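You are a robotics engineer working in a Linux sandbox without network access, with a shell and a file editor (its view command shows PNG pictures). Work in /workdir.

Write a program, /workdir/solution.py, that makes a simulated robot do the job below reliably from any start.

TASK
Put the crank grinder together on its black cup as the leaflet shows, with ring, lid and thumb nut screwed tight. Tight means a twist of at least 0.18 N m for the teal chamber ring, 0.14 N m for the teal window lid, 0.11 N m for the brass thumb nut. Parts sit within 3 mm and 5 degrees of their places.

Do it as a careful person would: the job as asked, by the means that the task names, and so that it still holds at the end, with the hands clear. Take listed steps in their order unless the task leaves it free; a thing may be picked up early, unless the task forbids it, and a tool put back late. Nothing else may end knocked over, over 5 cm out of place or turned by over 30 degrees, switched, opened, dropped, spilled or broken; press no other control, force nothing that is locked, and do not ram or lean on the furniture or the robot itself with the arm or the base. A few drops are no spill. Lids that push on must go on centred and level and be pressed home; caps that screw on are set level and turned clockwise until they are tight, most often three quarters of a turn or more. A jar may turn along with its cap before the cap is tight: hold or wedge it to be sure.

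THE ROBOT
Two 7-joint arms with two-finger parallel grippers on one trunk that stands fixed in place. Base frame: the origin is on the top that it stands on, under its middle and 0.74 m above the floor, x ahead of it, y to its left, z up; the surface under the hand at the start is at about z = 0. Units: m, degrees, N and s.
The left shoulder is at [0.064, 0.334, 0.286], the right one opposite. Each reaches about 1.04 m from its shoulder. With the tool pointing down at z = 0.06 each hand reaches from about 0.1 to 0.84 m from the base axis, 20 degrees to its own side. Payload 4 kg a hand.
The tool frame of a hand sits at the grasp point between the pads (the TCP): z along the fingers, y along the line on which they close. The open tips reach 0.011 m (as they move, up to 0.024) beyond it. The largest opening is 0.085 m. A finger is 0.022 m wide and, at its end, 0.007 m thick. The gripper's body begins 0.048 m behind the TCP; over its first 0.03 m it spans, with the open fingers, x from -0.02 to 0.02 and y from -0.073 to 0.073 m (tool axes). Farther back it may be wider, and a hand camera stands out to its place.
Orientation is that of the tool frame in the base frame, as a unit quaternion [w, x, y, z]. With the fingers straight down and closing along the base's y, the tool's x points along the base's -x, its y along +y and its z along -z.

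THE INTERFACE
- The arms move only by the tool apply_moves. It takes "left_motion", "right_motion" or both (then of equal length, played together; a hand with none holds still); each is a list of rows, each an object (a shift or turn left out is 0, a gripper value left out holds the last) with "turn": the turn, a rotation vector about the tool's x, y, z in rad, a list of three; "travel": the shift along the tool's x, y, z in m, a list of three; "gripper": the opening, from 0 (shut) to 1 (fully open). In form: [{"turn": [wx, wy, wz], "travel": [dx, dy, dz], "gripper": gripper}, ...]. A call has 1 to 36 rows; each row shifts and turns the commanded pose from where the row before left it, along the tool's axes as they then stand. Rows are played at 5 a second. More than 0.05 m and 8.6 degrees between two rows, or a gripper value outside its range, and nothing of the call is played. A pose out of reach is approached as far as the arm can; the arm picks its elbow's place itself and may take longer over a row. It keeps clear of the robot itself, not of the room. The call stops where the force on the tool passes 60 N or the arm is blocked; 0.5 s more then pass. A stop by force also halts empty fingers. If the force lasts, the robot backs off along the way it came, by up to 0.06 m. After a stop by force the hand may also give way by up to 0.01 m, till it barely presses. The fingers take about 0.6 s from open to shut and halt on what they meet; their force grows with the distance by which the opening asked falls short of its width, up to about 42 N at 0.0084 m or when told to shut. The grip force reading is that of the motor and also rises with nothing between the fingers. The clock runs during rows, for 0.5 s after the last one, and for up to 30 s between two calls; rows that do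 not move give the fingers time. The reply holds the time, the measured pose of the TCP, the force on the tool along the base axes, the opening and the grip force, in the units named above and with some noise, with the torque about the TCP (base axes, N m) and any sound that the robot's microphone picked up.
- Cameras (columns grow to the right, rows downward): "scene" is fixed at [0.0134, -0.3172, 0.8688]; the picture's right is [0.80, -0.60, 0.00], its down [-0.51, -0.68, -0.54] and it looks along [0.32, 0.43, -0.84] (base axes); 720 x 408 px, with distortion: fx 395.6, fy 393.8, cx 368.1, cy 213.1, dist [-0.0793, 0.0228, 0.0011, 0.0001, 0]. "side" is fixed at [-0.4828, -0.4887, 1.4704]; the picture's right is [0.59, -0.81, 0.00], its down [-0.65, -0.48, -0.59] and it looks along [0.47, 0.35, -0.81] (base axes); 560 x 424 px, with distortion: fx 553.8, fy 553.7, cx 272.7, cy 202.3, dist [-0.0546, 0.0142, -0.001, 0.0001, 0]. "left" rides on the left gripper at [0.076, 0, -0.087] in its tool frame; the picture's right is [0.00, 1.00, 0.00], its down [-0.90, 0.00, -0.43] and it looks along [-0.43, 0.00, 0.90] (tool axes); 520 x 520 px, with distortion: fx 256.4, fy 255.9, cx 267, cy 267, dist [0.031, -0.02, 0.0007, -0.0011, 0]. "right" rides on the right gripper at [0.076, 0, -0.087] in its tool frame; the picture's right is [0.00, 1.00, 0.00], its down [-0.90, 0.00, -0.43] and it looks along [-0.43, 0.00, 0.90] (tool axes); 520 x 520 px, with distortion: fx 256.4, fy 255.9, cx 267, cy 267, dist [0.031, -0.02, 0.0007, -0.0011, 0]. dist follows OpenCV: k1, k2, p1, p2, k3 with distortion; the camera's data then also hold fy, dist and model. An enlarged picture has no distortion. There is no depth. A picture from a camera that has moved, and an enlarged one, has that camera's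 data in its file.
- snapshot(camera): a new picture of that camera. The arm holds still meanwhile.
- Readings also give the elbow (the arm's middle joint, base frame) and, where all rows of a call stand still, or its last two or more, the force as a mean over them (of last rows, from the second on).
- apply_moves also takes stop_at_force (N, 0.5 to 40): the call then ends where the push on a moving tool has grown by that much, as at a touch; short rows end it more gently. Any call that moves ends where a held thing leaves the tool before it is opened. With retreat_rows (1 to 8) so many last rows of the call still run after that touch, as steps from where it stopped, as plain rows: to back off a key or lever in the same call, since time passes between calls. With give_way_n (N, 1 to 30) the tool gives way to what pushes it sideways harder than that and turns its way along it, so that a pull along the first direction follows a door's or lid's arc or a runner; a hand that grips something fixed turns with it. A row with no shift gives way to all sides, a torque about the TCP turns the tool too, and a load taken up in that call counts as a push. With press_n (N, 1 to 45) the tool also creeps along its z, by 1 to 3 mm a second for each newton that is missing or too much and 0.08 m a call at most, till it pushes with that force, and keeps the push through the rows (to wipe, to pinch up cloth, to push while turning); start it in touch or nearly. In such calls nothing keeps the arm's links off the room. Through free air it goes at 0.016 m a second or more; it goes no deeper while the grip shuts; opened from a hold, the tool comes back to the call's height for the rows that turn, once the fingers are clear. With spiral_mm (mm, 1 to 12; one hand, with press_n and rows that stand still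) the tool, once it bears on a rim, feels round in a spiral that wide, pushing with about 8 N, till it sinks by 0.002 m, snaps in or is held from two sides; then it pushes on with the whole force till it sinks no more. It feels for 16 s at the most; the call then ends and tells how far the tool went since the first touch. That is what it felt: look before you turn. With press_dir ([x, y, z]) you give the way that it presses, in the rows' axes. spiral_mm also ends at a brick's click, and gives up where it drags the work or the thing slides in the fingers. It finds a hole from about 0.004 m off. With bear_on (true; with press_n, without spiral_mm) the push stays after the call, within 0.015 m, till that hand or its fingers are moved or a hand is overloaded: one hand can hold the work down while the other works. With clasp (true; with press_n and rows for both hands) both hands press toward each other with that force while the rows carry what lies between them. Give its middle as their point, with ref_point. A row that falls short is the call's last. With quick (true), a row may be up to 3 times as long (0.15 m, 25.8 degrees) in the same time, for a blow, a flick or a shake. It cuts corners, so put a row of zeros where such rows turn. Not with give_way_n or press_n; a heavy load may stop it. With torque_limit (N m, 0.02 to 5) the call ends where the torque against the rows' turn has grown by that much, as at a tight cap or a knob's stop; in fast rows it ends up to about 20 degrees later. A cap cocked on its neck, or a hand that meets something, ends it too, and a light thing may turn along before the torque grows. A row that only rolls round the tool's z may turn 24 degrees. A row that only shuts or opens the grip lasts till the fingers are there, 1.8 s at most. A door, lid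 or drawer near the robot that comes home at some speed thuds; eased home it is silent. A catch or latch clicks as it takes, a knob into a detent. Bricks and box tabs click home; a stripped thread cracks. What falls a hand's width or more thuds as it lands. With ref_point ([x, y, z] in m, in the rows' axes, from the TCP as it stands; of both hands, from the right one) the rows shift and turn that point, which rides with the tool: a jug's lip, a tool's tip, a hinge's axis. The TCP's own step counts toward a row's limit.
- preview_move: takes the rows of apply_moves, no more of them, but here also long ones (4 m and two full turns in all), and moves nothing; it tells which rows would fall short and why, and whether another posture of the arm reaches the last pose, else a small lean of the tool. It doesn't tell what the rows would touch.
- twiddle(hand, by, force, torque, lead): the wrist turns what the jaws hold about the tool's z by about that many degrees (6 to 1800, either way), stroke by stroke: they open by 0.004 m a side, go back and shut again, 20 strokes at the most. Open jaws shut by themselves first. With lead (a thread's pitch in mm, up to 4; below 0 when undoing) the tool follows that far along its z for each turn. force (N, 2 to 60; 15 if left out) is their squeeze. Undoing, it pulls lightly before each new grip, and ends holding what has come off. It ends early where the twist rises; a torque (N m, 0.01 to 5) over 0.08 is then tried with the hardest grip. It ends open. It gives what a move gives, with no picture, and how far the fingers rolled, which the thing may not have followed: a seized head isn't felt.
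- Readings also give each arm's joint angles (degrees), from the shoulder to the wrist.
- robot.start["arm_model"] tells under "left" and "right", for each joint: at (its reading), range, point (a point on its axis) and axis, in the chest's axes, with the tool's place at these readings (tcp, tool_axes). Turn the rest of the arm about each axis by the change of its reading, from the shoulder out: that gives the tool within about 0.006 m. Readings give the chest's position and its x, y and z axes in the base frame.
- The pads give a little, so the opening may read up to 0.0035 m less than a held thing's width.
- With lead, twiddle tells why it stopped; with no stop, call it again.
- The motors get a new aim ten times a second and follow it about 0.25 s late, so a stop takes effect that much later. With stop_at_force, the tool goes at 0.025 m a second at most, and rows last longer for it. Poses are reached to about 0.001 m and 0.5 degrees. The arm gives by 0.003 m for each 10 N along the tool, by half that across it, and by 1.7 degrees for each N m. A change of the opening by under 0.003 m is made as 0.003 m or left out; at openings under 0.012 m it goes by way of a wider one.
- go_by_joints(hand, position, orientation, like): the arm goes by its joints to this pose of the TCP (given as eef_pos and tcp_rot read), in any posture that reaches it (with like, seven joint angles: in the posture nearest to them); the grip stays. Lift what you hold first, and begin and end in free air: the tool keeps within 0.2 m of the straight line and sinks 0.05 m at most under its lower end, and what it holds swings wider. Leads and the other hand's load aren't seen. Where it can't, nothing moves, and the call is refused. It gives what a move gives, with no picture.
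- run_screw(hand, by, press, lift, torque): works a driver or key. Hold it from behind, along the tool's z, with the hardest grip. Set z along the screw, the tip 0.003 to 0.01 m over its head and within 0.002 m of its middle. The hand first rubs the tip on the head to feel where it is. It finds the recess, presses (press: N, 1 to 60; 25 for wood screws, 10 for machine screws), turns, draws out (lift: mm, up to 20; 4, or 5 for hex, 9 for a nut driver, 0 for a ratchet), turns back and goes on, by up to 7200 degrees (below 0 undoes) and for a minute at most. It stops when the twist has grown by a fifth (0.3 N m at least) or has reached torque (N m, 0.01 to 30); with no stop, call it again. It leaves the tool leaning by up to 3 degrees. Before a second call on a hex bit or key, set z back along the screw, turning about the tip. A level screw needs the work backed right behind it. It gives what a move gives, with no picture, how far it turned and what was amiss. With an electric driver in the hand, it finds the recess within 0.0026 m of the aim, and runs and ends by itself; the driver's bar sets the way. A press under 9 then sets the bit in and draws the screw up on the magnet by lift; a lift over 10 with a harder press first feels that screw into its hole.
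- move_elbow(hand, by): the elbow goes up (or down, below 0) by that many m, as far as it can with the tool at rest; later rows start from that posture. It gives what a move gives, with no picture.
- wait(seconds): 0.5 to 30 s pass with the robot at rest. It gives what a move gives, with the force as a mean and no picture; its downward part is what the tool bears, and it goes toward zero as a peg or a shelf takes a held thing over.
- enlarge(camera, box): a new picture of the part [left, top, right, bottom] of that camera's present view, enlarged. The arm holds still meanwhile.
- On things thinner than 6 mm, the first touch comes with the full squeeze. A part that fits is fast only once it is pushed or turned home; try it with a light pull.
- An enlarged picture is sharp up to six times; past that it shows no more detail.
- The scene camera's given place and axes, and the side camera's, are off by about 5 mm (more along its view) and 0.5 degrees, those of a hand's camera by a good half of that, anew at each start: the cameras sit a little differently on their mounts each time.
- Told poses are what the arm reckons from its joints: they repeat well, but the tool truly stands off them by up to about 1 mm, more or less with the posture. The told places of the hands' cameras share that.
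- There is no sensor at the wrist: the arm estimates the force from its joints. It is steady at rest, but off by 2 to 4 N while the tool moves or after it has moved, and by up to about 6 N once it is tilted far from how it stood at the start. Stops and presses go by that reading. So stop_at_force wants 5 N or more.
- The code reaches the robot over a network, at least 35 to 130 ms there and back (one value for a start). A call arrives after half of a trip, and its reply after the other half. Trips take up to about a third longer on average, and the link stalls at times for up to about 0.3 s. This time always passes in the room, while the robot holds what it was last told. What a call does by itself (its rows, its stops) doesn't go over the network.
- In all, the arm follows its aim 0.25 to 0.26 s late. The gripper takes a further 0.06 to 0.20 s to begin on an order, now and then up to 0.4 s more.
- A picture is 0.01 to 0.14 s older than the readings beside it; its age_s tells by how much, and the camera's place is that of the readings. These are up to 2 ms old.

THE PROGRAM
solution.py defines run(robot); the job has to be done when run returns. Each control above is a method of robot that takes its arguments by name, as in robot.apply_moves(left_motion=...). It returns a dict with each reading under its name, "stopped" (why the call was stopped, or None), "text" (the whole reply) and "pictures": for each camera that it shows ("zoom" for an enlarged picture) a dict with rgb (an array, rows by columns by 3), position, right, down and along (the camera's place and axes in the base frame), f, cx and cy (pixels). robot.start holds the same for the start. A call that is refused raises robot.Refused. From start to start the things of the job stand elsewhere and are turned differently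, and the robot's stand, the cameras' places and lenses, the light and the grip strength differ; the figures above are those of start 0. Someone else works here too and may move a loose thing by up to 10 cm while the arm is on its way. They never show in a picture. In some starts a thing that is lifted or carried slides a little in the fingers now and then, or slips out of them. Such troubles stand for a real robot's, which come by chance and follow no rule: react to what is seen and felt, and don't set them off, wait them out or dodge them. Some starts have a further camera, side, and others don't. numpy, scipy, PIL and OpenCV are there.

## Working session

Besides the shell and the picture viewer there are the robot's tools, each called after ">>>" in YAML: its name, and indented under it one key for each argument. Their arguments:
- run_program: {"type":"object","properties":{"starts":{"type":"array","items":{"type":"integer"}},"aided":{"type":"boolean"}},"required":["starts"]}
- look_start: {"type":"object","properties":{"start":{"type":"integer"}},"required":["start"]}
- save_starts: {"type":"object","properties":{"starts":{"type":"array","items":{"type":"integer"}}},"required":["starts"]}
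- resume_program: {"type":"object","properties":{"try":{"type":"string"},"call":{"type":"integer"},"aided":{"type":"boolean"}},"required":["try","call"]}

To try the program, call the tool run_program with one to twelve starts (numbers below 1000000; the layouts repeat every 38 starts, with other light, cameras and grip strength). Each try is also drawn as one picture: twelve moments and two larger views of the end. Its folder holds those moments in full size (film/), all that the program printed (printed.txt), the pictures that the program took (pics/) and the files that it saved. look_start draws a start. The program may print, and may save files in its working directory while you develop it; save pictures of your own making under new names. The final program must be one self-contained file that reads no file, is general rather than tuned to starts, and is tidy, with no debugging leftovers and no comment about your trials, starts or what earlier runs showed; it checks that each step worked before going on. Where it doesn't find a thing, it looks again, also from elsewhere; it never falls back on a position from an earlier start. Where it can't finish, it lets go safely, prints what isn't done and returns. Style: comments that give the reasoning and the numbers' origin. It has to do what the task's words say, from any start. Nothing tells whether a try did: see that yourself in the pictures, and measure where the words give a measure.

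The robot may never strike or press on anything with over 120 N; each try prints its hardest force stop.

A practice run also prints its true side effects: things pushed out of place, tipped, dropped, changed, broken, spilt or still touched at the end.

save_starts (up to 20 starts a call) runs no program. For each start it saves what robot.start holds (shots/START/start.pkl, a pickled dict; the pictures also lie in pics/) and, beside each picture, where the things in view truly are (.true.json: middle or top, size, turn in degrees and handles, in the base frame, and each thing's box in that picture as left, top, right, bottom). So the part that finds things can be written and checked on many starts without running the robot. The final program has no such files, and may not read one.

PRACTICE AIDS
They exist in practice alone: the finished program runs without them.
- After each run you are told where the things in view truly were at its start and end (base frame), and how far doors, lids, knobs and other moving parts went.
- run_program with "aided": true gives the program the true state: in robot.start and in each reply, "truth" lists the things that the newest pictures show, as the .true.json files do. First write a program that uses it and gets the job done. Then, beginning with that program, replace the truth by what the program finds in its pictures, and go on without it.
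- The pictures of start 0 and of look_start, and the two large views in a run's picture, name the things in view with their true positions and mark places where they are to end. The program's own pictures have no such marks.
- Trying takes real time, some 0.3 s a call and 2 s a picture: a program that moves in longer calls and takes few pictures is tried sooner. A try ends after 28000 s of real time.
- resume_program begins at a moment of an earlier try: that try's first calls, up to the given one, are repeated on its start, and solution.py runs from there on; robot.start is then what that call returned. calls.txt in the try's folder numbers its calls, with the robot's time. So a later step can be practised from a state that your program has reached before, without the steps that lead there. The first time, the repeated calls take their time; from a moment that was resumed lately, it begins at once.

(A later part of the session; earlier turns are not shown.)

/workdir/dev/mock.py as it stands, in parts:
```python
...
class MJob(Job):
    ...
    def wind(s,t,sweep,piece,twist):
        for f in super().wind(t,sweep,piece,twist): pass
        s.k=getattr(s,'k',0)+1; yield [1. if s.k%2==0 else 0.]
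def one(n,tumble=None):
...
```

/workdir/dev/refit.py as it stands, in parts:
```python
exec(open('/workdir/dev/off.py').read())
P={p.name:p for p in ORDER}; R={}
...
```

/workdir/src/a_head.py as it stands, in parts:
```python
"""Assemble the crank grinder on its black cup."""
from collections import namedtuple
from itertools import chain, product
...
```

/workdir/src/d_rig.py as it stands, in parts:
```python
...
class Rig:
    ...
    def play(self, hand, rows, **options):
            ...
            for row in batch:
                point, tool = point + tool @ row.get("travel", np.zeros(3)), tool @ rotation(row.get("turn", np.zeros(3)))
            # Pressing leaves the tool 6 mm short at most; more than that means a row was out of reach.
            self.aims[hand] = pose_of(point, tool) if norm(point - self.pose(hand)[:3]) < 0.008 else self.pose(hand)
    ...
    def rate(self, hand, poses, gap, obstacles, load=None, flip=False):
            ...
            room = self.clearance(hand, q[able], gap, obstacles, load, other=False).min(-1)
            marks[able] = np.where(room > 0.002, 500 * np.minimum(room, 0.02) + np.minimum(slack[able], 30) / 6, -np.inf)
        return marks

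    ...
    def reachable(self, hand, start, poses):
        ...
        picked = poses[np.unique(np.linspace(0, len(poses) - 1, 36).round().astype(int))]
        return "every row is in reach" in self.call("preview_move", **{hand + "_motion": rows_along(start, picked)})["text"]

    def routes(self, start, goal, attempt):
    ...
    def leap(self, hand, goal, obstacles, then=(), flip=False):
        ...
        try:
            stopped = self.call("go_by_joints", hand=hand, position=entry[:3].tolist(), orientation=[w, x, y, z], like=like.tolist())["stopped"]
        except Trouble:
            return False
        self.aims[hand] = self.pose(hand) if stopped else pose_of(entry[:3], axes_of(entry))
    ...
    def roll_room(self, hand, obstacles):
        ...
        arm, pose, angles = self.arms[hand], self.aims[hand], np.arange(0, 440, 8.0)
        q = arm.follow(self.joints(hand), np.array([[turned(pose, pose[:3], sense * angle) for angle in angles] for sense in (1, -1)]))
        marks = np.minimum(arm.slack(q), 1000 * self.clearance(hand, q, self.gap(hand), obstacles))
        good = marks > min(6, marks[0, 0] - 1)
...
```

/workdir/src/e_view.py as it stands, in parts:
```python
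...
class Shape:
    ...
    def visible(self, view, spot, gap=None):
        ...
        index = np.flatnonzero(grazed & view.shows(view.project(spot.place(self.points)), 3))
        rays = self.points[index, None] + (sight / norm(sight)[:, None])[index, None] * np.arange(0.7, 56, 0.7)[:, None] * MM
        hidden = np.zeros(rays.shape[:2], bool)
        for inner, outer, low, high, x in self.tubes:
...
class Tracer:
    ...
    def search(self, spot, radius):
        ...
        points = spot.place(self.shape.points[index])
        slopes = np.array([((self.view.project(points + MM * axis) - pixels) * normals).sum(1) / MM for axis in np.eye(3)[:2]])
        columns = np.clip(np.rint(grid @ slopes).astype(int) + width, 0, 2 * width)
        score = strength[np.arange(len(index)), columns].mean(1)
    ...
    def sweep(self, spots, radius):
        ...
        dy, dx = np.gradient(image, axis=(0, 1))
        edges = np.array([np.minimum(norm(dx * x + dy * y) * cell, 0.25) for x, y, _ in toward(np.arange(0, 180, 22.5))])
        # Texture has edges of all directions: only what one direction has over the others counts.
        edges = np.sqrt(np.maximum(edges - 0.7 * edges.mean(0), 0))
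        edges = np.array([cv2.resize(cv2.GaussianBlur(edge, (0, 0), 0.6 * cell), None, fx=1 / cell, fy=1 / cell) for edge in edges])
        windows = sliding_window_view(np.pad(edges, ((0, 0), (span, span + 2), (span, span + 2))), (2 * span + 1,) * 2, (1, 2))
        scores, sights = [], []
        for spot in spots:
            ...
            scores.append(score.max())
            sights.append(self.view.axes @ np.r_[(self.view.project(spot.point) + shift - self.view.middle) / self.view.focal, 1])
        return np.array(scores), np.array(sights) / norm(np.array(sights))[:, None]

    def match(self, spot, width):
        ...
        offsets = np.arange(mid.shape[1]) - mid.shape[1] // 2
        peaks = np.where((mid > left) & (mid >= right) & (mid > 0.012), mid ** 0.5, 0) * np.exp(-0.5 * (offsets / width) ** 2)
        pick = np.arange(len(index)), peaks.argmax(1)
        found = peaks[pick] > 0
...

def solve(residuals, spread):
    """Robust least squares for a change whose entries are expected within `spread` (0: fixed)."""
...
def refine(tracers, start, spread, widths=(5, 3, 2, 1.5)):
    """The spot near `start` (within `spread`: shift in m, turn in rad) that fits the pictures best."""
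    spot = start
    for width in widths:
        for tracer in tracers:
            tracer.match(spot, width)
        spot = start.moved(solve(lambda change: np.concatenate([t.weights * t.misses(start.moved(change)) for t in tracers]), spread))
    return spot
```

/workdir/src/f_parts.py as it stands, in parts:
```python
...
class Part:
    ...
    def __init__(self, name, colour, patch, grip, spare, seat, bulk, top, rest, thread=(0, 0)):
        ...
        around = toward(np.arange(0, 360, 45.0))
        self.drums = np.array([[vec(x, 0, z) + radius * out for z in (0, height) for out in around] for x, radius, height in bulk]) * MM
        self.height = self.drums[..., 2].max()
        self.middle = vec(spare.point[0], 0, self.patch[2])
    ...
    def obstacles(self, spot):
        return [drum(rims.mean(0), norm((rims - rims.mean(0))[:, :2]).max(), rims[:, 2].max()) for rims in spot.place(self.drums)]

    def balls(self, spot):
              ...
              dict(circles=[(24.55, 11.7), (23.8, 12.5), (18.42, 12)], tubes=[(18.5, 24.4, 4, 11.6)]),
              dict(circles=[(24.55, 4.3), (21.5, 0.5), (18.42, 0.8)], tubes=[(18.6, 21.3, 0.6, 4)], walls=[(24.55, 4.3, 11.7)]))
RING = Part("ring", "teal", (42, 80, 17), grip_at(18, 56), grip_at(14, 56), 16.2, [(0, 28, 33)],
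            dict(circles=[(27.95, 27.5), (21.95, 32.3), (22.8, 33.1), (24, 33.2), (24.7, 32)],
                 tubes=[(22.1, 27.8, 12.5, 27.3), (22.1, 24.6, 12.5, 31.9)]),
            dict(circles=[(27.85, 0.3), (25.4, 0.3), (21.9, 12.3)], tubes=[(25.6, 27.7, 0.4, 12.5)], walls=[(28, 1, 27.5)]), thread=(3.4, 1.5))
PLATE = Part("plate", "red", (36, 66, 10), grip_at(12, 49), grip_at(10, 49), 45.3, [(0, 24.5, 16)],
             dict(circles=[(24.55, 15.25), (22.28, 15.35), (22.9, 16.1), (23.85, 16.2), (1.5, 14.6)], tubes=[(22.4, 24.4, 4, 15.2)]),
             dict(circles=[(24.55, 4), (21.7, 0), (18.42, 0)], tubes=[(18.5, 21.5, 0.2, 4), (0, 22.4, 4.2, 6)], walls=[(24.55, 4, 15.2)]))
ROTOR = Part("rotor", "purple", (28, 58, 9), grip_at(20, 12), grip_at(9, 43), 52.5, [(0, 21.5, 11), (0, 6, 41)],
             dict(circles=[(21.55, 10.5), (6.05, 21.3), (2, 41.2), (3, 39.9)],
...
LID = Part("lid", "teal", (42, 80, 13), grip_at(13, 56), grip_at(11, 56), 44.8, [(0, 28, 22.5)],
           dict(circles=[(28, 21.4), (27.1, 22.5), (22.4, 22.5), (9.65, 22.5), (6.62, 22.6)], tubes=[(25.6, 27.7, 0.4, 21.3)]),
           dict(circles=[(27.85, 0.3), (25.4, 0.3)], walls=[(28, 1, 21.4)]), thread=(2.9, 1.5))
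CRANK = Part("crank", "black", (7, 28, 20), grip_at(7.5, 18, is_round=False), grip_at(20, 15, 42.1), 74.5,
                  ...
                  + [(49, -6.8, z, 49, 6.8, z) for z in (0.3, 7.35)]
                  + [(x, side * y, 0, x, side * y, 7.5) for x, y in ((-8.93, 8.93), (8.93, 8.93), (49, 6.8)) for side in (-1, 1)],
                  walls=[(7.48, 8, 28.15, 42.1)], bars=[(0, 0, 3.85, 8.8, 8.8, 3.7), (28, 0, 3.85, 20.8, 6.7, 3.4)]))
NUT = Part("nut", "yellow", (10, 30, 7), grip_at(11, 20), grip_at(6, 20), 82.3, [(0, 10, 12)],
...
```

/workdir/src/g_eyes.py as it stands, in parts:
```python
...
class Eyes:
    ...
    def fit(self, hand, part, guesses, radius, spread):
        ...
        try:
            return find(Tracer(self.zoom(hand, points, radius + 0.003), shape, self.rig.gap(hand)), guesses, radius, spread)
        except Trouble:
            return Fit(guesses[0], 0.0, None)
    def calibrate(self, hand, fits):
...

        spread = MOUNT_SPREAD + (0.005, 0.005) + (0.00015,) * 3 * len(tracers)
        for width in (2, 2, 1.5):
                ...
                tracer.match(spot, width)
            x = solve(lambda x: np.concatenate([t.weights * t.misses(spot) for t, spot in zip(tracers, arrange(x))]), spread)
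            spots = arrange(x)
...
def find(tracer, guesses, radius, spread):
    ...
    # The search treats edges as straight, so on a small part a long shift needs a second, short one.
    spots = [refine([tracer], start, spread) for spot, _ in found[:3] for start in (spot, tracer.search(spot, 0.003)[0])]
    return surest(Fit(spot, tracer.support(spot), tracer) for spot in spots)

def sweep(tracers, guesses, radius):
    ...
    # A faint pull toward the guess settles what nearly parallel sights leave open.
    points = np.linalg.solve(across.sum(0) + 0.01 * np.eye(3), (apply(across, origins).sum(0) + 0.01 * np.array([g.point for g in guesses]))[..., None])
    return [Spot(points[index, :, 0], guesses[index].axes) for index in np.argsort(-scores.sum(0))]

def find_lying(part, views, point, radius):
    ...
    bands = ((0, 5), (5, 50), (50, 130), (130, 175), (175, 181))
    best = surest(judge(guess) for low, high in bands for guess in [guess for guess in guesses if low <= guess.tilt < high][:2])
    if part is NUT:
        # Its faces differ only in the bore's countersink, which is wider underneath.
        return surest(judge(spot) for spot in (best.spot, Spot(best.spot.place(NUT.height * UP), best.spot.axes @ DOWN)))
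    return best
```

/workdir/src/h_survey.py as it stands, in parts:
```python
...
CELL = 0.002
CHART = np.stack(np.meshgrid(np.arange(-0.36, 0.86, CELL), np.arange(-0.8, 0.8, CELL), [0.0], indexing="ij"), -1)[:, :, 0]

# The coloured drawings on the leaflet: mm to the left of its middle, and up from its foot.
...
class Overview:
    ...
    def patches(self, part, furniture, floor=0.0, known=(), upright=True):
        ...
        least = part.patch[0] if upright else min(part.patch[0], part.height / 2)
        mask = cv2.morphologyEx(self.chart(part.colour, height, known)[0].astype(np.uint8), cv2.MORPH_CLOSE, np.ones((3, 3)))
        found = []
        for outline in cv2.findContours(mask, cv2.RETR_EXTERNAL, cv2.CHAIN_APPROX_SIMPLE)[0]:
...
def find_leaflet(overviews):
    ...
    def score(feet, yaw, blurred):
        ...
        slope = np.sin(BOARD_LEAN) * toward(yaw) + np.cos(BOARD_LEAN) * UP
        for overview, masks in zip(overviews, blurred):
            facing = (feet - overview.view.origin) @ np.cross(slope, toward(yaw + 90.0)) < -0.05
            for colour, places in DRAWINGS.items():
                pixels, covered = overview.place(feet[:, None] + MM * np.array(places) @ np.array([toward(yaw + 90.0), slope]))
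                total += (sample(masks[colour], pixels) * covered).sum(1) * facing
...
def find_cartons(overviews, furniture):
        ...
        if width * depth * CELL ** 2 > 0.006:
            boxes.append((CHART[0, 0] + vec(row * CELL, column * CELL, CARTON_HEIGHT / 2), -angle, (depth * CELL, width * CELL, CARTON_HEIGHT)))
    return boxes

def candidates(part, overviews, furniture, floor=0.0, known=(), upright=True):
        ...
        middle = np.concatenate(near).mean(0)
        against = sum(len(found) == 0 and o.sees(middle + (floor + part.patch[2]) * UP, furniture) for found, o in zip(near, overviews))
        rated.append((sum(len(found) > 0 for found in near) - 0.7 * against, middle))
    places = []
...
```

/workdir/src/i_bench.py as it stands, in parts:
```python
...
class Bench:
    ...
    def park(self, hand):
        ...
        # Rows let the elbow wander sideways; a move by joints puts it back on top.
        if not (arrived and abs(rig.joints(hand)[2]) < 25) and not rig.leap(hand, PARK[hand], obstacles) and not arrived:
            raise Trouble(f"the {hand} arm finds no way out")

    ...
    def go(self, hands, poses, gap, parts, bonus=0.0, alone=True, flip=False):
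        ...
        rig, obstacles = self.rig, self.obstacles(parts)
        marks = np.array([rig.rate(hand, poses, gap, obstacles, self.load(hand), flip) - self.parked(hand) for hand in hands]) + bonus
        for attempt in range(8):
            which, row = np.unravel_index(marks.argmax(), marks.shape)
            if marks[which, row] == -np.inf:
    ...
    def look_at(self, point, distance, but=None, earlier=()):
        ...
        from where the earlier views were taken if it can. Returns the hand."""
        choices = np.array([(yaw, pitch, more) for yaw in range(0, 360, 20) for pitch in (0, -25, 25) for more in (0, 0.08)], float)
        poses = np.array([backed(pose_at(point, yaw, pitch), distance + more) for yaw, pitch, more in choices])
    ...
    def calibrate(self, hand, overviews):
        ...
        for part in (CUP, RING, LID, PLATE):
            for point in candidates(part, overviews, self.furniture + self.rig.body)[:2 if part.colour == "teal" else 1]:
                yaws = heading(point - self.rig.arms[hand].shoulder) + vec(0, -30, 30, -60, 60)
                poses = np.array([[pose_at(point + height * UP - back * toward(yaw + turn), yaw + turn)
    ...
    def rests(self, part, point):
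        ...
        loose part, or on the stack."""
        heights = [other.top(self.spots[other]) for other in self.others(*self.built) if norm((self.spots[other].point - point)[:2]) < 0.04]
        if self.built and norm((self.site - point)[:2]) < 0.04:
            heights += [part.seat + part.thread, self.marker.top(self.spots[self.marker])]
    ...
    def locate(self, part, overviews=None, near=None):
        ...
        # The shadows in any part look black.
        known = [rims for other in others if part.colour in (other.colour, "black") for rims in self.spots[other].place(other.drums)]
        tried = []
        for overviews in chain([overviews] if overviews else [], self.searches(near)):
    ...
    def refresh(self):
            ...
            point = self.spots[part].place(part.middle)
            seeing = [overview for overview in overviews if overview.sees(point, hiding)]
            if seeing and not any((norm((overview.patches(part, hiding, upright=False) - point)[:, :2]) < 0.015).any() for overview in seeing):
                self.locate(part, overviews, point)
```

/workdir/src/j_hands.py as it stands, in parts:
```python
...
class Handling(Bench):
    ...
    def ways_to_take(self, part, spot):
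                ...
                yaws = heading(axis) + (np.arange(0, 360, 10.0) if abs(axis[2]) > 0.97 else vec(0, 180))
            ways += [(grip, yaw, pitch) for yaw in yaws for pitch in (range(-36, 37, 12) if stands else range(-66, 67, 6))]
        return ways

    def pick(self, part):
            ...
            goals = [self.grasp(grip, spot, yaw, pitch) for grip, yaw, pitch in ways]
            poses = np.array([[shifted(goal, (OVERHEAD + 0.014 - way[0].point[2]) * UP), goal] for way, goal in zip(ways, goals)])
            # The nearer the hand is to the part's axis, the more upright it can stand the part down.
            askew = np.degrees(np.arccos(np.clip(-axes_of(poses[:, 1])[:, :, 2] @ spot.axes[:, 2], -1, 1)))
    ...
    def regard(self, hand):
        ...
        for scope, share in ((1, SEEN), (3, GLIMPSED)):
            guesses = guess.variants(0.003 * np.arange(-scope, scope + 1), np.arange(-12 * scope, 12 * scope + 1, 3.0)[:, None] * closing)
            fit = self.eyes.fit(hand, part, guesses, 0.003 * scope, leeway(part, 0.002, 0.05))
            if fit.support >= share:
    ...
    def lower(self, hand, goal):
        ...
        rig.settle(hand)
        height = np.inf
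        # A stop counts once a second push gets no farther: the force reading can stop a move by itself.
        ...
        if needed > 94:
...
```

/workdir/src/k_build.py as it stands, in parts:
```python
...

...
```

```bash
cd /workdir && cat > /tmp/tidy.py <<'E'
import sys; sys.path.insert(0,'/workdir/dev')
from ed import *
f='d_rig.py'
sub(f,'''                point, tool = point + tool @ row.get("travel", np.zeros(3)), tool @ rotation(row.get("turn", np.zeros(3)))
''','''                point = point + tool @ row.get("travel", np.zeros(3))
                tool = tool @ rotation(row.get("turn", np.zeros(3)))
''')
sub(f,'''            marks[able] = np.where(room > 0.002, 500 * np.minimum(room, 0.02) + np.minimum(slack[able], 30) / 6, -np.inf)
''','''            merit = 500 * np.minimum(room, 0.02) + np.minimum(slack[able], 30) / 6
            marks[able] = np.where(room > 0.002, merit, -np.inf)
''')
sub(f,'''        return "every row is in reach" in self.call("preview_move", **{hand + "_motion": rows_along(start, picked)})["text"]
''','''        reply = self.call("preview_move", **{hand + "_motion": rows_along(start, picked)})
        return "every row is in reach" in reply["text"]
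''')
sub(f,'''position=entry[:3].tolist(), orientation=[w, x, y, z], like=like.tolist())["stopped"]
''','''position=entry[:3].tolist(), orientation=[w, x, y, z],
                                like=like.tolist())["stopped"]
''')
sub(f,'''        q = arm.follow(self.joints(hand), np.array([[turned(pose, pose[:3], sense * angle) for angle in angles] for sense in (1, -1)]))
''','''        rolls = np.array([[turned(pose, pose[:3], sense * angle) for angle in angles] for sense in (1, -1)])
        q = arm.follow(self.joints(hand), rolls)
''')
f='e_view.py'
sub(f,'''        rays = self.points[index, None] + (sight / norm(sight)[:, None])[index, None] * np.arange(0.7, 56, 0.7)[:, None] * MM
''','''        # Each line of sight is followed for the breadth of the widest part, in steps finer than the thinnest wall.
        steps = np.arange(0.7, 56, 0.7)[:, None] * MM
        rays = self.points[index, None] + (sight / norm(sight)[:, None])[index, None] * steps
''')
sub(f,'''        slopes = np.array([((self.view.project(points + MM * axis) - pixels) * normals).sum(1) / MM for axis in np.eye(3)[:2]])
''','''        slopes = ((self.view.project(points + MM * np.eye(3)[:2, None]) - pixels) * normals).sum(-1) / MM
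''')
sub(f,'''        edges = np.array([np.minimum(norm(dx * x + dy * y) * cell, 0.25) for x, y, _ in toward(np.arange(0, 180, 22.5))])
''','''        directions = toward(np.arange(0, 180, 22.5))
        edges = np.array([np.minimum(norm(dx * x + dy * y) * cell, 0.25) for x, y, _ in directions])
''')
sub(f,'''        edges = np.array([cv2.resize(cv2.GaussianBlur(edge, (0, 0), 0.6 * cell), None, fx=1 / cell, fy=1 / cell) for edge in edges])
        windows = sliding_window_view(np.pad(edges, ((0, 0), (span, span + 2), (span, span + 2))), (2 * span + 1,) * 2, (1, 2))
''','''        edges = [cv2.GaussianBlur(edge, (0, 0), 0.6 * cell) for edge in edges]
        edges = [np.pad(cv2.resize(edge, None, fx=1 / cell, fy=1 / cell), (span, span + 2)) for edge in edges]
        windows = sliding_window_view(np.array(edges), (2 * span + 1,) * 2, (1, 2))
''')
sub(f,'''            sights.append(self.view.axes @ np.r_[(self.view.project(spot.point) + shift - self.view.middle) / self.view.focal, 1])
''','''            pixel = self.view.project(spot.point) + shift
            sights.append(self.view.axes @ np.r_[(pixel - self.view.middle) / self.view.focal, 1])
''')
sub(f,'''        peaks = np.where((mid > left) & (mid >= right) & (mid > 0.012), mid ** 0.5, 0) * np.exp(-0.5 * (offsets / width) ** 2)
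''','''        # A step of 1.2 % in brightness stands out from the grain; one of 5 % counts in full.
        peaks = np.where((mid > left) & (mid >= right) & (mid > 0.012), mid ** 0.5, 0)
        peaks = peaks * np.exp(-0.5 * (offsets / width) ** 2)
''')
sub(f,'''    spot = start
    for width in widths:''','''    def residuals(change):
        return np.concatenate([tracer.weights * tracer.misses(start.moved(change)) for tracer in tracers])

    spot = start
    for width in widths:''')
sub(f,'''solve(lambda change: np.concatenate([t.weights * t.misses(start.moved(change)) for t in tracers]), spread))''','''solve(residuals, spread))''')
f='f_parts.py'
sub(f,'''for z in (0, height) for out in around] for x, radius, height in bulk]) * MM''','''for z in (0, height) for out in around]
                               for x, radius, height in bulk]) * MM''')
sub(f,'''rims[:, 2].max()) for rims in spot.place(self.drums)]''','''rims[:, 2].max())
                for rims in spot.place(self.drums)]''')
sub(f,'''tubes=[(18.6, 21.3, 0.6, 4)], walls=''','''tubes=[(18.6, 21.3, 0.6, 4)],
                   walls=''')
sub(f,'''tubes=[(25.6, 27.7, 0.4, 12.5)], walls=''','''tubes=[(25.6, 27.7, 0.4, 12.5)],
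                 walls=''')
sub(f,'''(1.5, 14.6)], tubes=''','''(1.5, 14.6)],
                  tubes=''')
sub(f,'''(0, 22.4, 4.2, 6)], walls=''','''(0, 22.4, 4.2, 6)],
                  walls=''')
sub(f,'''(6.62, 22.6)], tubes=''','''(6.62, 22.6)],
                tubes=''')
sub(f,'''                  + [(x, side * y, 0, x, side * y, 7.5) for x, y in ((-8.93, 8.93), (8.93, 8.93), (49, 6.8)) for side in (-1, 1)],''','''                  + [(x, side * y, 0, x, side * y, 7.5)
                     for x, y in ((-8.93, 8.93), (8.93, 8.93), (49, 6.8)) for side in (-1, 1)],''')
f='g_eyes.py'
sub(f,'''            return find(Tracer(self.zoom(hand, points, radius + 0.003), shape, self.rig.gap(hand)), guesses, radius, spread)
''','''            view = self.zoom(hand, points, radius + 0.003)
            return find(Tracer(view, shape, self.rig.gap(hand)), guesses, radius, spread)
''')
sub(f,'''        spread = MOUNT_SPREAD + (0.005''','''        def residuals(x):
            return np.concatenate([tracer.weights * tracer.misses(spot) for tracer, spot in zip(tracers, arrange(x))])

        spread = MOUNT_SPREAD + (0.005''')
sub(f,'''solve(lambda x: np.concatenate([t.weights * t.misses(spot) for t, spot in zip(tracers, arrange(x))]), spread)''','''solve(residuals, spread)''')
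sub(f,'''    spots = [refine([tracer], start, spread) for spot, _ in found[:3] for start in (spot, tracer.search(spot, 0.003)[0])]
''','''    starts = [start for spot, _ in found[:3] for start in (spot, tracer.search(spot, 0.003)[0])]
    spots = [refine([tracer], start, spread) for start in starts]
''')
sub(f,'''    points = np.linalg.solve(across.sum(0) + 0.01 * np.eye(3), (apply(across, origins).sum(0) + 0.01 * np.array([g.point for g in guesses]))[..., None])
''','''    pulls = apply(across, origins).sum(0) + 0.01 * np.array([guess.point for guess in guesses])
    points = np.linalg.solve(across.sum(0) + 0.01 * np.eye(3), pulls[..., None])
''')
sub(f,'''    best = surest(judge(guess) for low, high in bands for guess in [guess for guess in guesses if low <= guess.tilt < high][:2])
''','''    groups = [[guess for guess in guesses if low <= guess.tilt < high] for low, high in bands]
    best = surest(judge(guess) for group in groups for guess in group[:2])
''')
sub(f,'''        return surest(judge(spot) for spot in (best.spot, Spot(best.spot.place(NUT.height * UP), best.spot.axes @ DOWN)))
''','''        inverted = Spot(best.spot.place(NUT.height * UP), best.spot.axes @ DOWN)
        return surest([judge(best.spot), judge(inverted)])
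''')
f='h_survey.py'
sub(f,'''np.arange(-0.8, 0.8, CELL), [0.0], indexing="ij"), -1)[:, :, 0]''','''np.arange(-0.8, 0.8, CELL), [0.0],
                             indexing="ij"), -1)[:, :, 0]''')
sub(f,'''        mask = cv2.morphologyEx(self.chart(part.colour, height, known)[0].astype(np.uint8), cv2.MORPH_CLOSE, np.ones((3, 3)))
''','''        mask = self.chart(part.colour, height, known)[0].astype(np.uint8)
        mask = cv2.morphologyEx(mask, cv2.MORPH_CLOSE, np.ones((3, 3)))
''')
sub(f,'''        for overview, masks in zip(overviews, blurred):''','''        board = np.array([toward(yaw + 90.0), slope])
        for overview, masks in zip(overviews, blurred):''')
sub(f,'''MM * np.array(places) @ np.array([toward(yaw + 90.0), slope]))''','''MM * np.array(places) @ board)''')
sub(f,'''            boxes.append((CHART[0, 0] + vec(row * CELL, column * CELL, CARTON_HEIGHT / 2), -angle, (depth * CELL, width * CELL, CARTON_HEIGHT)))
''','''            centre = CHART[0, 0] + vec(row * CELL, column * CELL, CARTON_HEIGHT / 2)
            boxes.append((centre, -angle, (depth * CELL, width * CELL, CARTON_HEIGHT)))
''')
sub(f,'''        against = sum(len(found) == 0 and o.sees(middle + (floor + part.patch[2]) * UP, furniture) for found, o in zip(near, overviews))
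''','''        against = sum(len(found) == 0 and overview.sees(middle + (floor + part.patch[2]) * UP, furniture)
                      for found, overview in zip(near, overviews))
''')
f='i_bench.py'
sub(f,'''        if not (arrived and abs(rig.joints(hand)[2]) < 25) and not rig.leap(hand, PARK[hand], obstacles) and not arrived:
''','''        if arrived and abs(rig.joints(hand)[2]) < 25:
            return
        if not rig.leap(hand, PARK[hand], obstacles) and not arrived:
''')
sub(f,'''        marks = np.array([rig.rate(hand, poses, gap, obstacles, self.load(hand), flip) - self.parked(hand) for hand in hands]) + bonus
''','''        marks = np.array([rig.rate(hand, poses, gap, obstacles, self.load(hand), flip) - self.parked(hand)
                          for hand in hands]) + bonus
''')
sub(f,'''np.array([(yaw, pitch, more) for yaw in range(0, 360, 20) for pitch in (0, -25, 25) for more in (0, 0.08)], float)''','''np.array(list(product(range(0, 360, 20), (0, -25, 25), (0, 0.08))), float)''')
sub(f,'''            for point in candidates(part, overviews, self.furniture + self.rig.body)[:2 if part.colour == "teal" else 1]:
''','''            # Ring and lid look alike from afar, so either teal patch may be either of them.
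            places = candidates(part, overviews, self.furniture + self.rig.body)
            for point in places[:2 if part.colour == "teal" else 1]:
''')
sub(f,'''for other in self.others(*self.built) if norm((self.spots[other].point - point)[:2]) < 0.04]''','''for other in self.others(*self.built)
                   if norm((self.spots[other].point - point)[:2]) < 0.04]''')
sub(f,'''if part.colour in (other.colour, "black") for rims in self.spots[other].place(other.drums)]''','''if part.colour in (other.colour, "black")
                 for rims in self.spots[other].place(other.drums)]''')
sub(f,'''            seeing = [overview for overview in overviews if overview.sees(point, hiding)]
            if seeing and not any((norm((overview.patches(part, hiding, upright=False) - point)[:, :2]) < 0.015).any() for overview in seeing):
''','''            seen = [view.patches(part, hiding, upright=False) for view in overviews if view.sees(point, hiding)]
            if seen and not (norm((np.concatenate(seen) - point)[:, :2]) < 0.015).any():
''')
f='j_hands.py'
sub(f,'''            ways += [(grip, yaw, pitch) for yaw in yaws for pitch in (range(-36, 37, 12) if stands else range(-66, 67, 6))]
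''','''            ways += product([grip], yaws, range(-36, 37, 12) if stands else range(-66, 67, 6))
''')
sub(f,'''            poses = np.array([[shifted(goal, (OVERHEAD + 0.014 - way[0].point[2]) * UP), goal] for way, goal in zip(ways, goals)])
''','''            poses = np.array([[shifted(goal, (OVERHEAD + 0.014 - grip.point[2]) * UP), goal]
                              for (grip, _, _), goal in zip(ways, goals)])
''')
sub(f,'''            guesses = guess.variants(0.003 * np.arange(-scope, scope + 1), np.arange(-12 * scope, 12 * scope + 1, 3.0)[:, None] * closing)
''','''            turns = np.outer(np.arange(-12 * scope, 12 * scope + 1, 3.0), closing)
            guesses = guess.variants(0.003 * np.arange(-scope, scope + 1), turns)
''')
sub(f,'''        height = np.inf
''','''        height, past = np.inf, shifted(goal, -0.002 * UP)
''')
sub(f,'''rig.line(hand, shifted(goal, -0.002 * UP), 0.0015,''','''rig.line(hand, past, 0.0015,''')
sub(f,'''        costs = {lean: (needed - lean) / 3 + 20 * (needed - lean > limit) for lean in np.minimum(np.arange(30, 73, 6), needed)}
''','''        leans = np.minimum(np.arange(30, 73, 6), needed)
        costs = {lean: (needed - lean) / 3 + 20 * (needed - lean > limit) for lean in leans}
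''')
f='k_build.py'
sub(f,'''    return grip_pose(site + (CRANK.seat + 0.02) * UP - CRANK_ARM * toward(yaw + ahead), yaw, KNOB_PITCH, KNOB_WIDTH, 0.01)
''','''    knob = site + (CRANK.seat + 0.02) * UP - CRANK_ARM * toward(yaw + ahead)
    return grip_pose(knob, yaw, KNOB_PITCH, KNOB_WIDTH, 0.01)
''')
sub(f,'''stack_grip(site + (0.06 + extra) * UP, yaw) for yaw, extra in ways])''','''stack_grip(site + (0.06 + extra) * UP, yaw)
                          for yaw, extra in ways])''')
sub(f,'''np.linspace(-SWAY - 5, SWAY + 5, 7)] for yaw, _ in ways])''','''np.linspace(-SWAY - 5, SWAY + 5, 7)]
                         for yaw, _ in ways])''')
sub(f,'''            marks = np.repeat(rig.rate(turner, tops[::len(extras)], RING.width + LET_GO, self.furniture), len(extras))
            bonus.append(np.where(apart > 0.03, marks + 30 * np.minimum(apart, 0.15) - 100 * ways[:, 1] - 19.5, -np.inf))
''','''            marks = np.repeat(rig.rate(turner, tops[::len(extras)], RING.width + LET_GO, self.furniture), len(extras))
            # The bonus is zero at best: a full mark for the turner, the arms 15 cm apart, and no extra lift.
            merit = (marks - 15) + 30 * np.minimum(apart - 0.15, 0) - 100 * ways[:, 1]
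            bonus.append(np.where(apart > 0.03, merit, -np.inf))
''')
sub(f,'''        return np.array([[backed(grip, 0.06), grip, shifted(grip, by), shifted(grip, -by)] for grip, by in zip(grips, aside)]), np.array(bonus)
''','''        poses = [[backed(grip, 0.06), grip, shifted(grip, by), shifted(grip, -by)] for grip, by in zip(grips, aside)]
        return np.array(poses), np.array(bonus)
''')
sub(f,'''            marks.append((np.array([self.rig.rate(hand, poses, FULL_GAP, obstacles, flip=True) for hand in HANDS]) + bonus).max())
''','''            holders = np.array([self.rig.rate(hand, poses, FULL_GAP, obstacles, flip=True) for hand in HANDS])
            marks.append((holders + bonus).max())
''')
sub(f,'''        scores = [np.sqrt(np.minimum(tracer.profiles(standing(self.spots[ROTOR].point, yaw), 1)[3], 0.15)).mean() for yaw in yaws]
        return yaws[np.argmax(scores)]
''','''        strengths = [tracer.profiles(standing(self.spots[ROTOR].point, yaw), 1)[3] for yaw in yaws]
        return yaws[np.argmax([np.sqrt(np.minimum(strength, 0.15)).mean() for strength in strengths])]
''')
sub(f,'''        return np.array([[inside.level(self.site + height * UP - back * toward(yaw), yaw + turn) for height, back, turn in
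                          ((OVERHEAD, aside, 0), (top, aside, 0), (top, 0.07, 0), (top, 0, swing), (top, 0, -swing))]
''','''        stops = (OVERHEAD, aside, 0), (top, aside, 0), (top, 0.07, 0), (top, 0, swing), (top, 0, -swing)
        return np.array([[inside.level(self.site + height * UP - back * toward(yaw), yaw + turn)
                          for height, back, turn in stops]
''')
f='l_screw.py'
f='m_job.py'
sub(f,'''            self.tighten_nut() if part is NUT else self.tighten(part)
''','''            if part is NUT:
                self.tighten_nut()
            else:
                self.tighten(part)
''')
between('a_head.py','"""Assemble the crank grinder on its black cup."""','from collections','''"""Assemble the crank grinder on its black cup, in the order of its leaflet.

The hand cameras survey the table by colour and measure each part from close by, by laying its
outline on an enlarged picture. One hand puts each part on and runs its thread down. Two hands
tighten it, since the light stack would turn along on the table, and the wrists' readings tell the
twist. Every step is checked; after a slip or a miss the part is found anew and the step repeated.

Units are m, degrees, N and s in the base frame, unless a comment says otherwise.
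"""
''')
E
python3 /tmp/tidy.py && dev/build.sh && awk 'length>120 {print FILENAME":"FNR":"$0}' src/*.py; cat dev/refit.py | head -20
```

```text
2118 solution.py
exec(open('/workdir/dev/off.py').read())
P={p.name:p for p in ORDER}; R={}
for f in sorted(glob.glob(sys.argv[1]+'/v*.pk')):
    d=pickle.load(open(f,'rb'))
    if 'part' not in d or d['mount'] is None: continue
    p=P[d['part']]; v=load(f[:-3],d['mount']); G=[Spot(*g) for g in d['guesses']]
    shape=p.shape if min(g.tilt for g in G)<40 else p.whole; t=Tracer(v,shape,d['gap']); old=t.support(Spot(*d['spot'])); fit=find(t,G,*d['args'])
    R.setdefault(p.name,[]).append((old,fit.support))
    if abs(old-fit.support)>.06: print(f.split('start')[1][:-3],f'{old:.2f}->{fit.support:.2f}',end='; ')
print()
for k,v in R.items(): print(k,len(v),np.mean(v,0).round(3),end=' ')
```

```bash
cd /workdir && python3 - <<'E'
import sys; sys.path.insert(0,'/workdir/dev')
from ed import *
sub('i_bench.py','''[view.patches(part, hiding, upright=False) for view in overviews if view.sees(point, hiding)]''','''[wide.patches(part, hiding, upright=False) for wide in overviews if wide.sees(point, hiding)]''')
E
export OMP_NUM_THREADS=1; python3 dev/refit.py 'runs/041_start122' | cut -c1-400 & cat > /tmp/c.py <<'E'
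exec(open('/workdir/dev/off.py').read())
P={p.name:p for p in ORDER}
for f in sorted(glob.glob('/workdir/runs/041_start12[26]/x*_0.pk'))+sorted(glob.glob('/workdir/runs/039_start4/x*nut_0.pk'))[:1]:
    V=[]
    for i in range(3):
        n=f[:-4]+str(i); d=pickle.load(open(n+'.pk','rb')); v=load(n); v.origin,v.axes=d['origin'],d['axes']; V.append(v)
    r=find_lying(P[d['part']],V,d['point'],d['radius']); tag=os.path.basename(f)[:-5]
    print(f'{r.support:.2f} {r.spot.tilt:.0f}',[l for l in open(os.path.dirname(f)+'/log.txt') if tag in l][0][:75].strip())
E
python3 /tmp/c.py; wait; dev/mockall.sh
```

```text
cup 5 [0.907 0.907] screen 5 [0.929 0.929] ring 17 [0.872 0.872] plate 6 [0.92 0.92] rotor 6 [0.737 0.737] lid 15 [0.832 0.832] crank 8 [0.84 0.84] nut 19 [0.872 0.872] 
0.87 1 [628]  lying x055_plate su 0.87 at [ 155.8 -196.     9.8] tilt 1 cpu 10 tru
0.83 0 [720]  lying x064_rotor su 0.83 at [380.3  48.5   9.5] tilt 0 cpu 6 true
0.83 180 [258]  lying x037_screen su 0.83 at [507.7 -78.1   4.4] tilt 180 cpu 7 true
0.67 89 [308]  lying x042_screen su 0.67 at [282.7   2.4  24.7] tilt 89 cpu 8 true
0.78 92 [845]  lying x084_crank su 0.78 at [ 413.1 -266.9    6.2] tilt 92 cpu 25 tr
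0.64 90 [1260]  lying x105_nut su 0.64 at [440.3 119.6  10.5] tilt 90 cpu 5 true nu
0ok 2ok 4ok 6ok 8ok 10ok 12ok 14ok 16ok 18ok 20ok 22ok 24ok 26ok 28ok 30ok 32ok 34ok 36ok 1ok 3ok 5ok 7ok 9ok 11ok 13ok 15ok 17ok 19ok 21ok 23ok 25ok 27ok 29ok 31ok 33ok 35ok 37ok 
```

```bash
cd /workdir && grep -A1 "  wind" runs/041_start128/log.txt | head -8 | sed 's/0\././g' | cut -c1-150; grep -A1 "  wind" runs/041_start124/log.txt | sed -n 4,5p | sed 's/0\././g';  grep -A1 "  wind" runs/041_start131/log.txt | sed -n 1,5p | sed 's/0\././g'
```

```text
[461]   wind .11 .24 .37 .43 .44 .30 .08 .13 .27 .35 .44 .29 .23 .12 .14 .17 .19 .12 .01 -.07 -.04 .17 .36 .41 .46 .14 .11 .19 .00 .02 
   holder .07 .24 .40 .48 .34 .34 .07 .14 .11 .29 .43 .52 .45 .13 .23 .21 .20 .20 .10 .01 -.01 .46 .39 .44 .38 .21 .12 .14 .01 .07 
--
[495]   wind .57 .45 .38 .29 .25 .09 .00 .07 .06 .03 .13 .38 .47 .47 .33 .25 .19 .23 .15 .11 .03 .02 .25 .40 .39 .42 .26 .24 .06 .07 
   holder .53 .42 .48 .57 .50 .39 .41 .34 .24 .19 .32 .20 .34 .37 .36 .22 .12 .16 .22 .25 .18 .21 .33 .51 .50 .39 .26 .20 .21 .23 
--
[506]   wind .39 .49 .44 .37 .44 .41 
   holder .19 .41 .16 .29 .27 .16 
[678]   wind .38 .11 .21 .28 .26 .22 .35 .18 .29 .36 .43 .39 .41 .32 .31 .28 .19 .46 .52 .69 
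   holder .11 .09 .01 .04 .00 .03 .04 -.26 -.01 -.07 .08 .09 .02 .01 -.04 -.25 -.24 -.10 .17 .19 
[420]   wind .14 .17 .41 .16 .14 .34 .37 .19 .12 .11 .05 .05 .30 .44 .46 .45 .45 .61 
   holder .18 .16 .31 .09 .07 .31 .26 .17 .11 .04 -.02 .06 .30 .42 .47 .53 .64 .75 
--
[782]   wind .18 .22 .25 .31 .22 .25 .27 .25 .43 .27 .24 .41 .46 .40 .24 .14 .12 .43 .55 .61 .71 
   holder .27 .28 .31 .35 .34 .31 .34 .34 .47 .15 .10 .35 .31 .21 .05 -.07 -.16 .10 .35 .45 .55 
```

```bash
cd /workdir && python3 - <<'E'
import sys; sys.path.insert(0,'/workdir/dev')
from ed import *
between('l_screw.py','''            # The turning wrist reads up to 0.2 N m too much, so''','''        else:
            raise Trouble(f"the {part.name} does not get tight")''','''            # The turning wrist reads up to 0.2 N m too much, so it takes 0.65 N m once, or five times
            # 0.4 N m: a weak grip slips over the knurls at little more than that.
            twists = self.wind(turner, 2 * SWAY, 2, lambda: rig.state[turner + "_torque"][2] - rest)
            felt = next((felt for felt in twists if felt[-1] > 0.65 or sum(twist > 0.4 for twist in felt) >= 5), None)
            if felt:
                break
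''')
sub('l_screw.py','''        self.check(turner, part)
        self.park(turner)''','''        self.check(turner, part)
        print(f"The {part.name} is tight: the turning wrist read {max(felt):.2f} N m.")
        self.park(turner)''')
sub('l_screw.py','''        if most < 0.13:
''','''        # Twice the 0.11 N m asked ends the strokes early; where the pads slip first, a fifth over it will do.
        if most < 0.13:
''')
sub('l_screw.py','''        self.check(turner, CRANK)
''','''        self.check(turner, CRANK)
        print(f"The nut is tight: the crank's knob bore {most:.2f} N m.")
''')
E
sed -i 's/yield \[1. if s.k%2==0 else 0.\]/yield [1. if s.k%2==0 else 0.]/' dev/mock.py; python3 dev/mock.py 3 | tail -3; dev/build.sh; cp solution.py dev/sol_042.py
```

```text
The lid is tight: the turning wrist read 1.00 N m.
The nut is tight: the crank's knob bore 1.00 N m.
3ok 2122 solution.py
```

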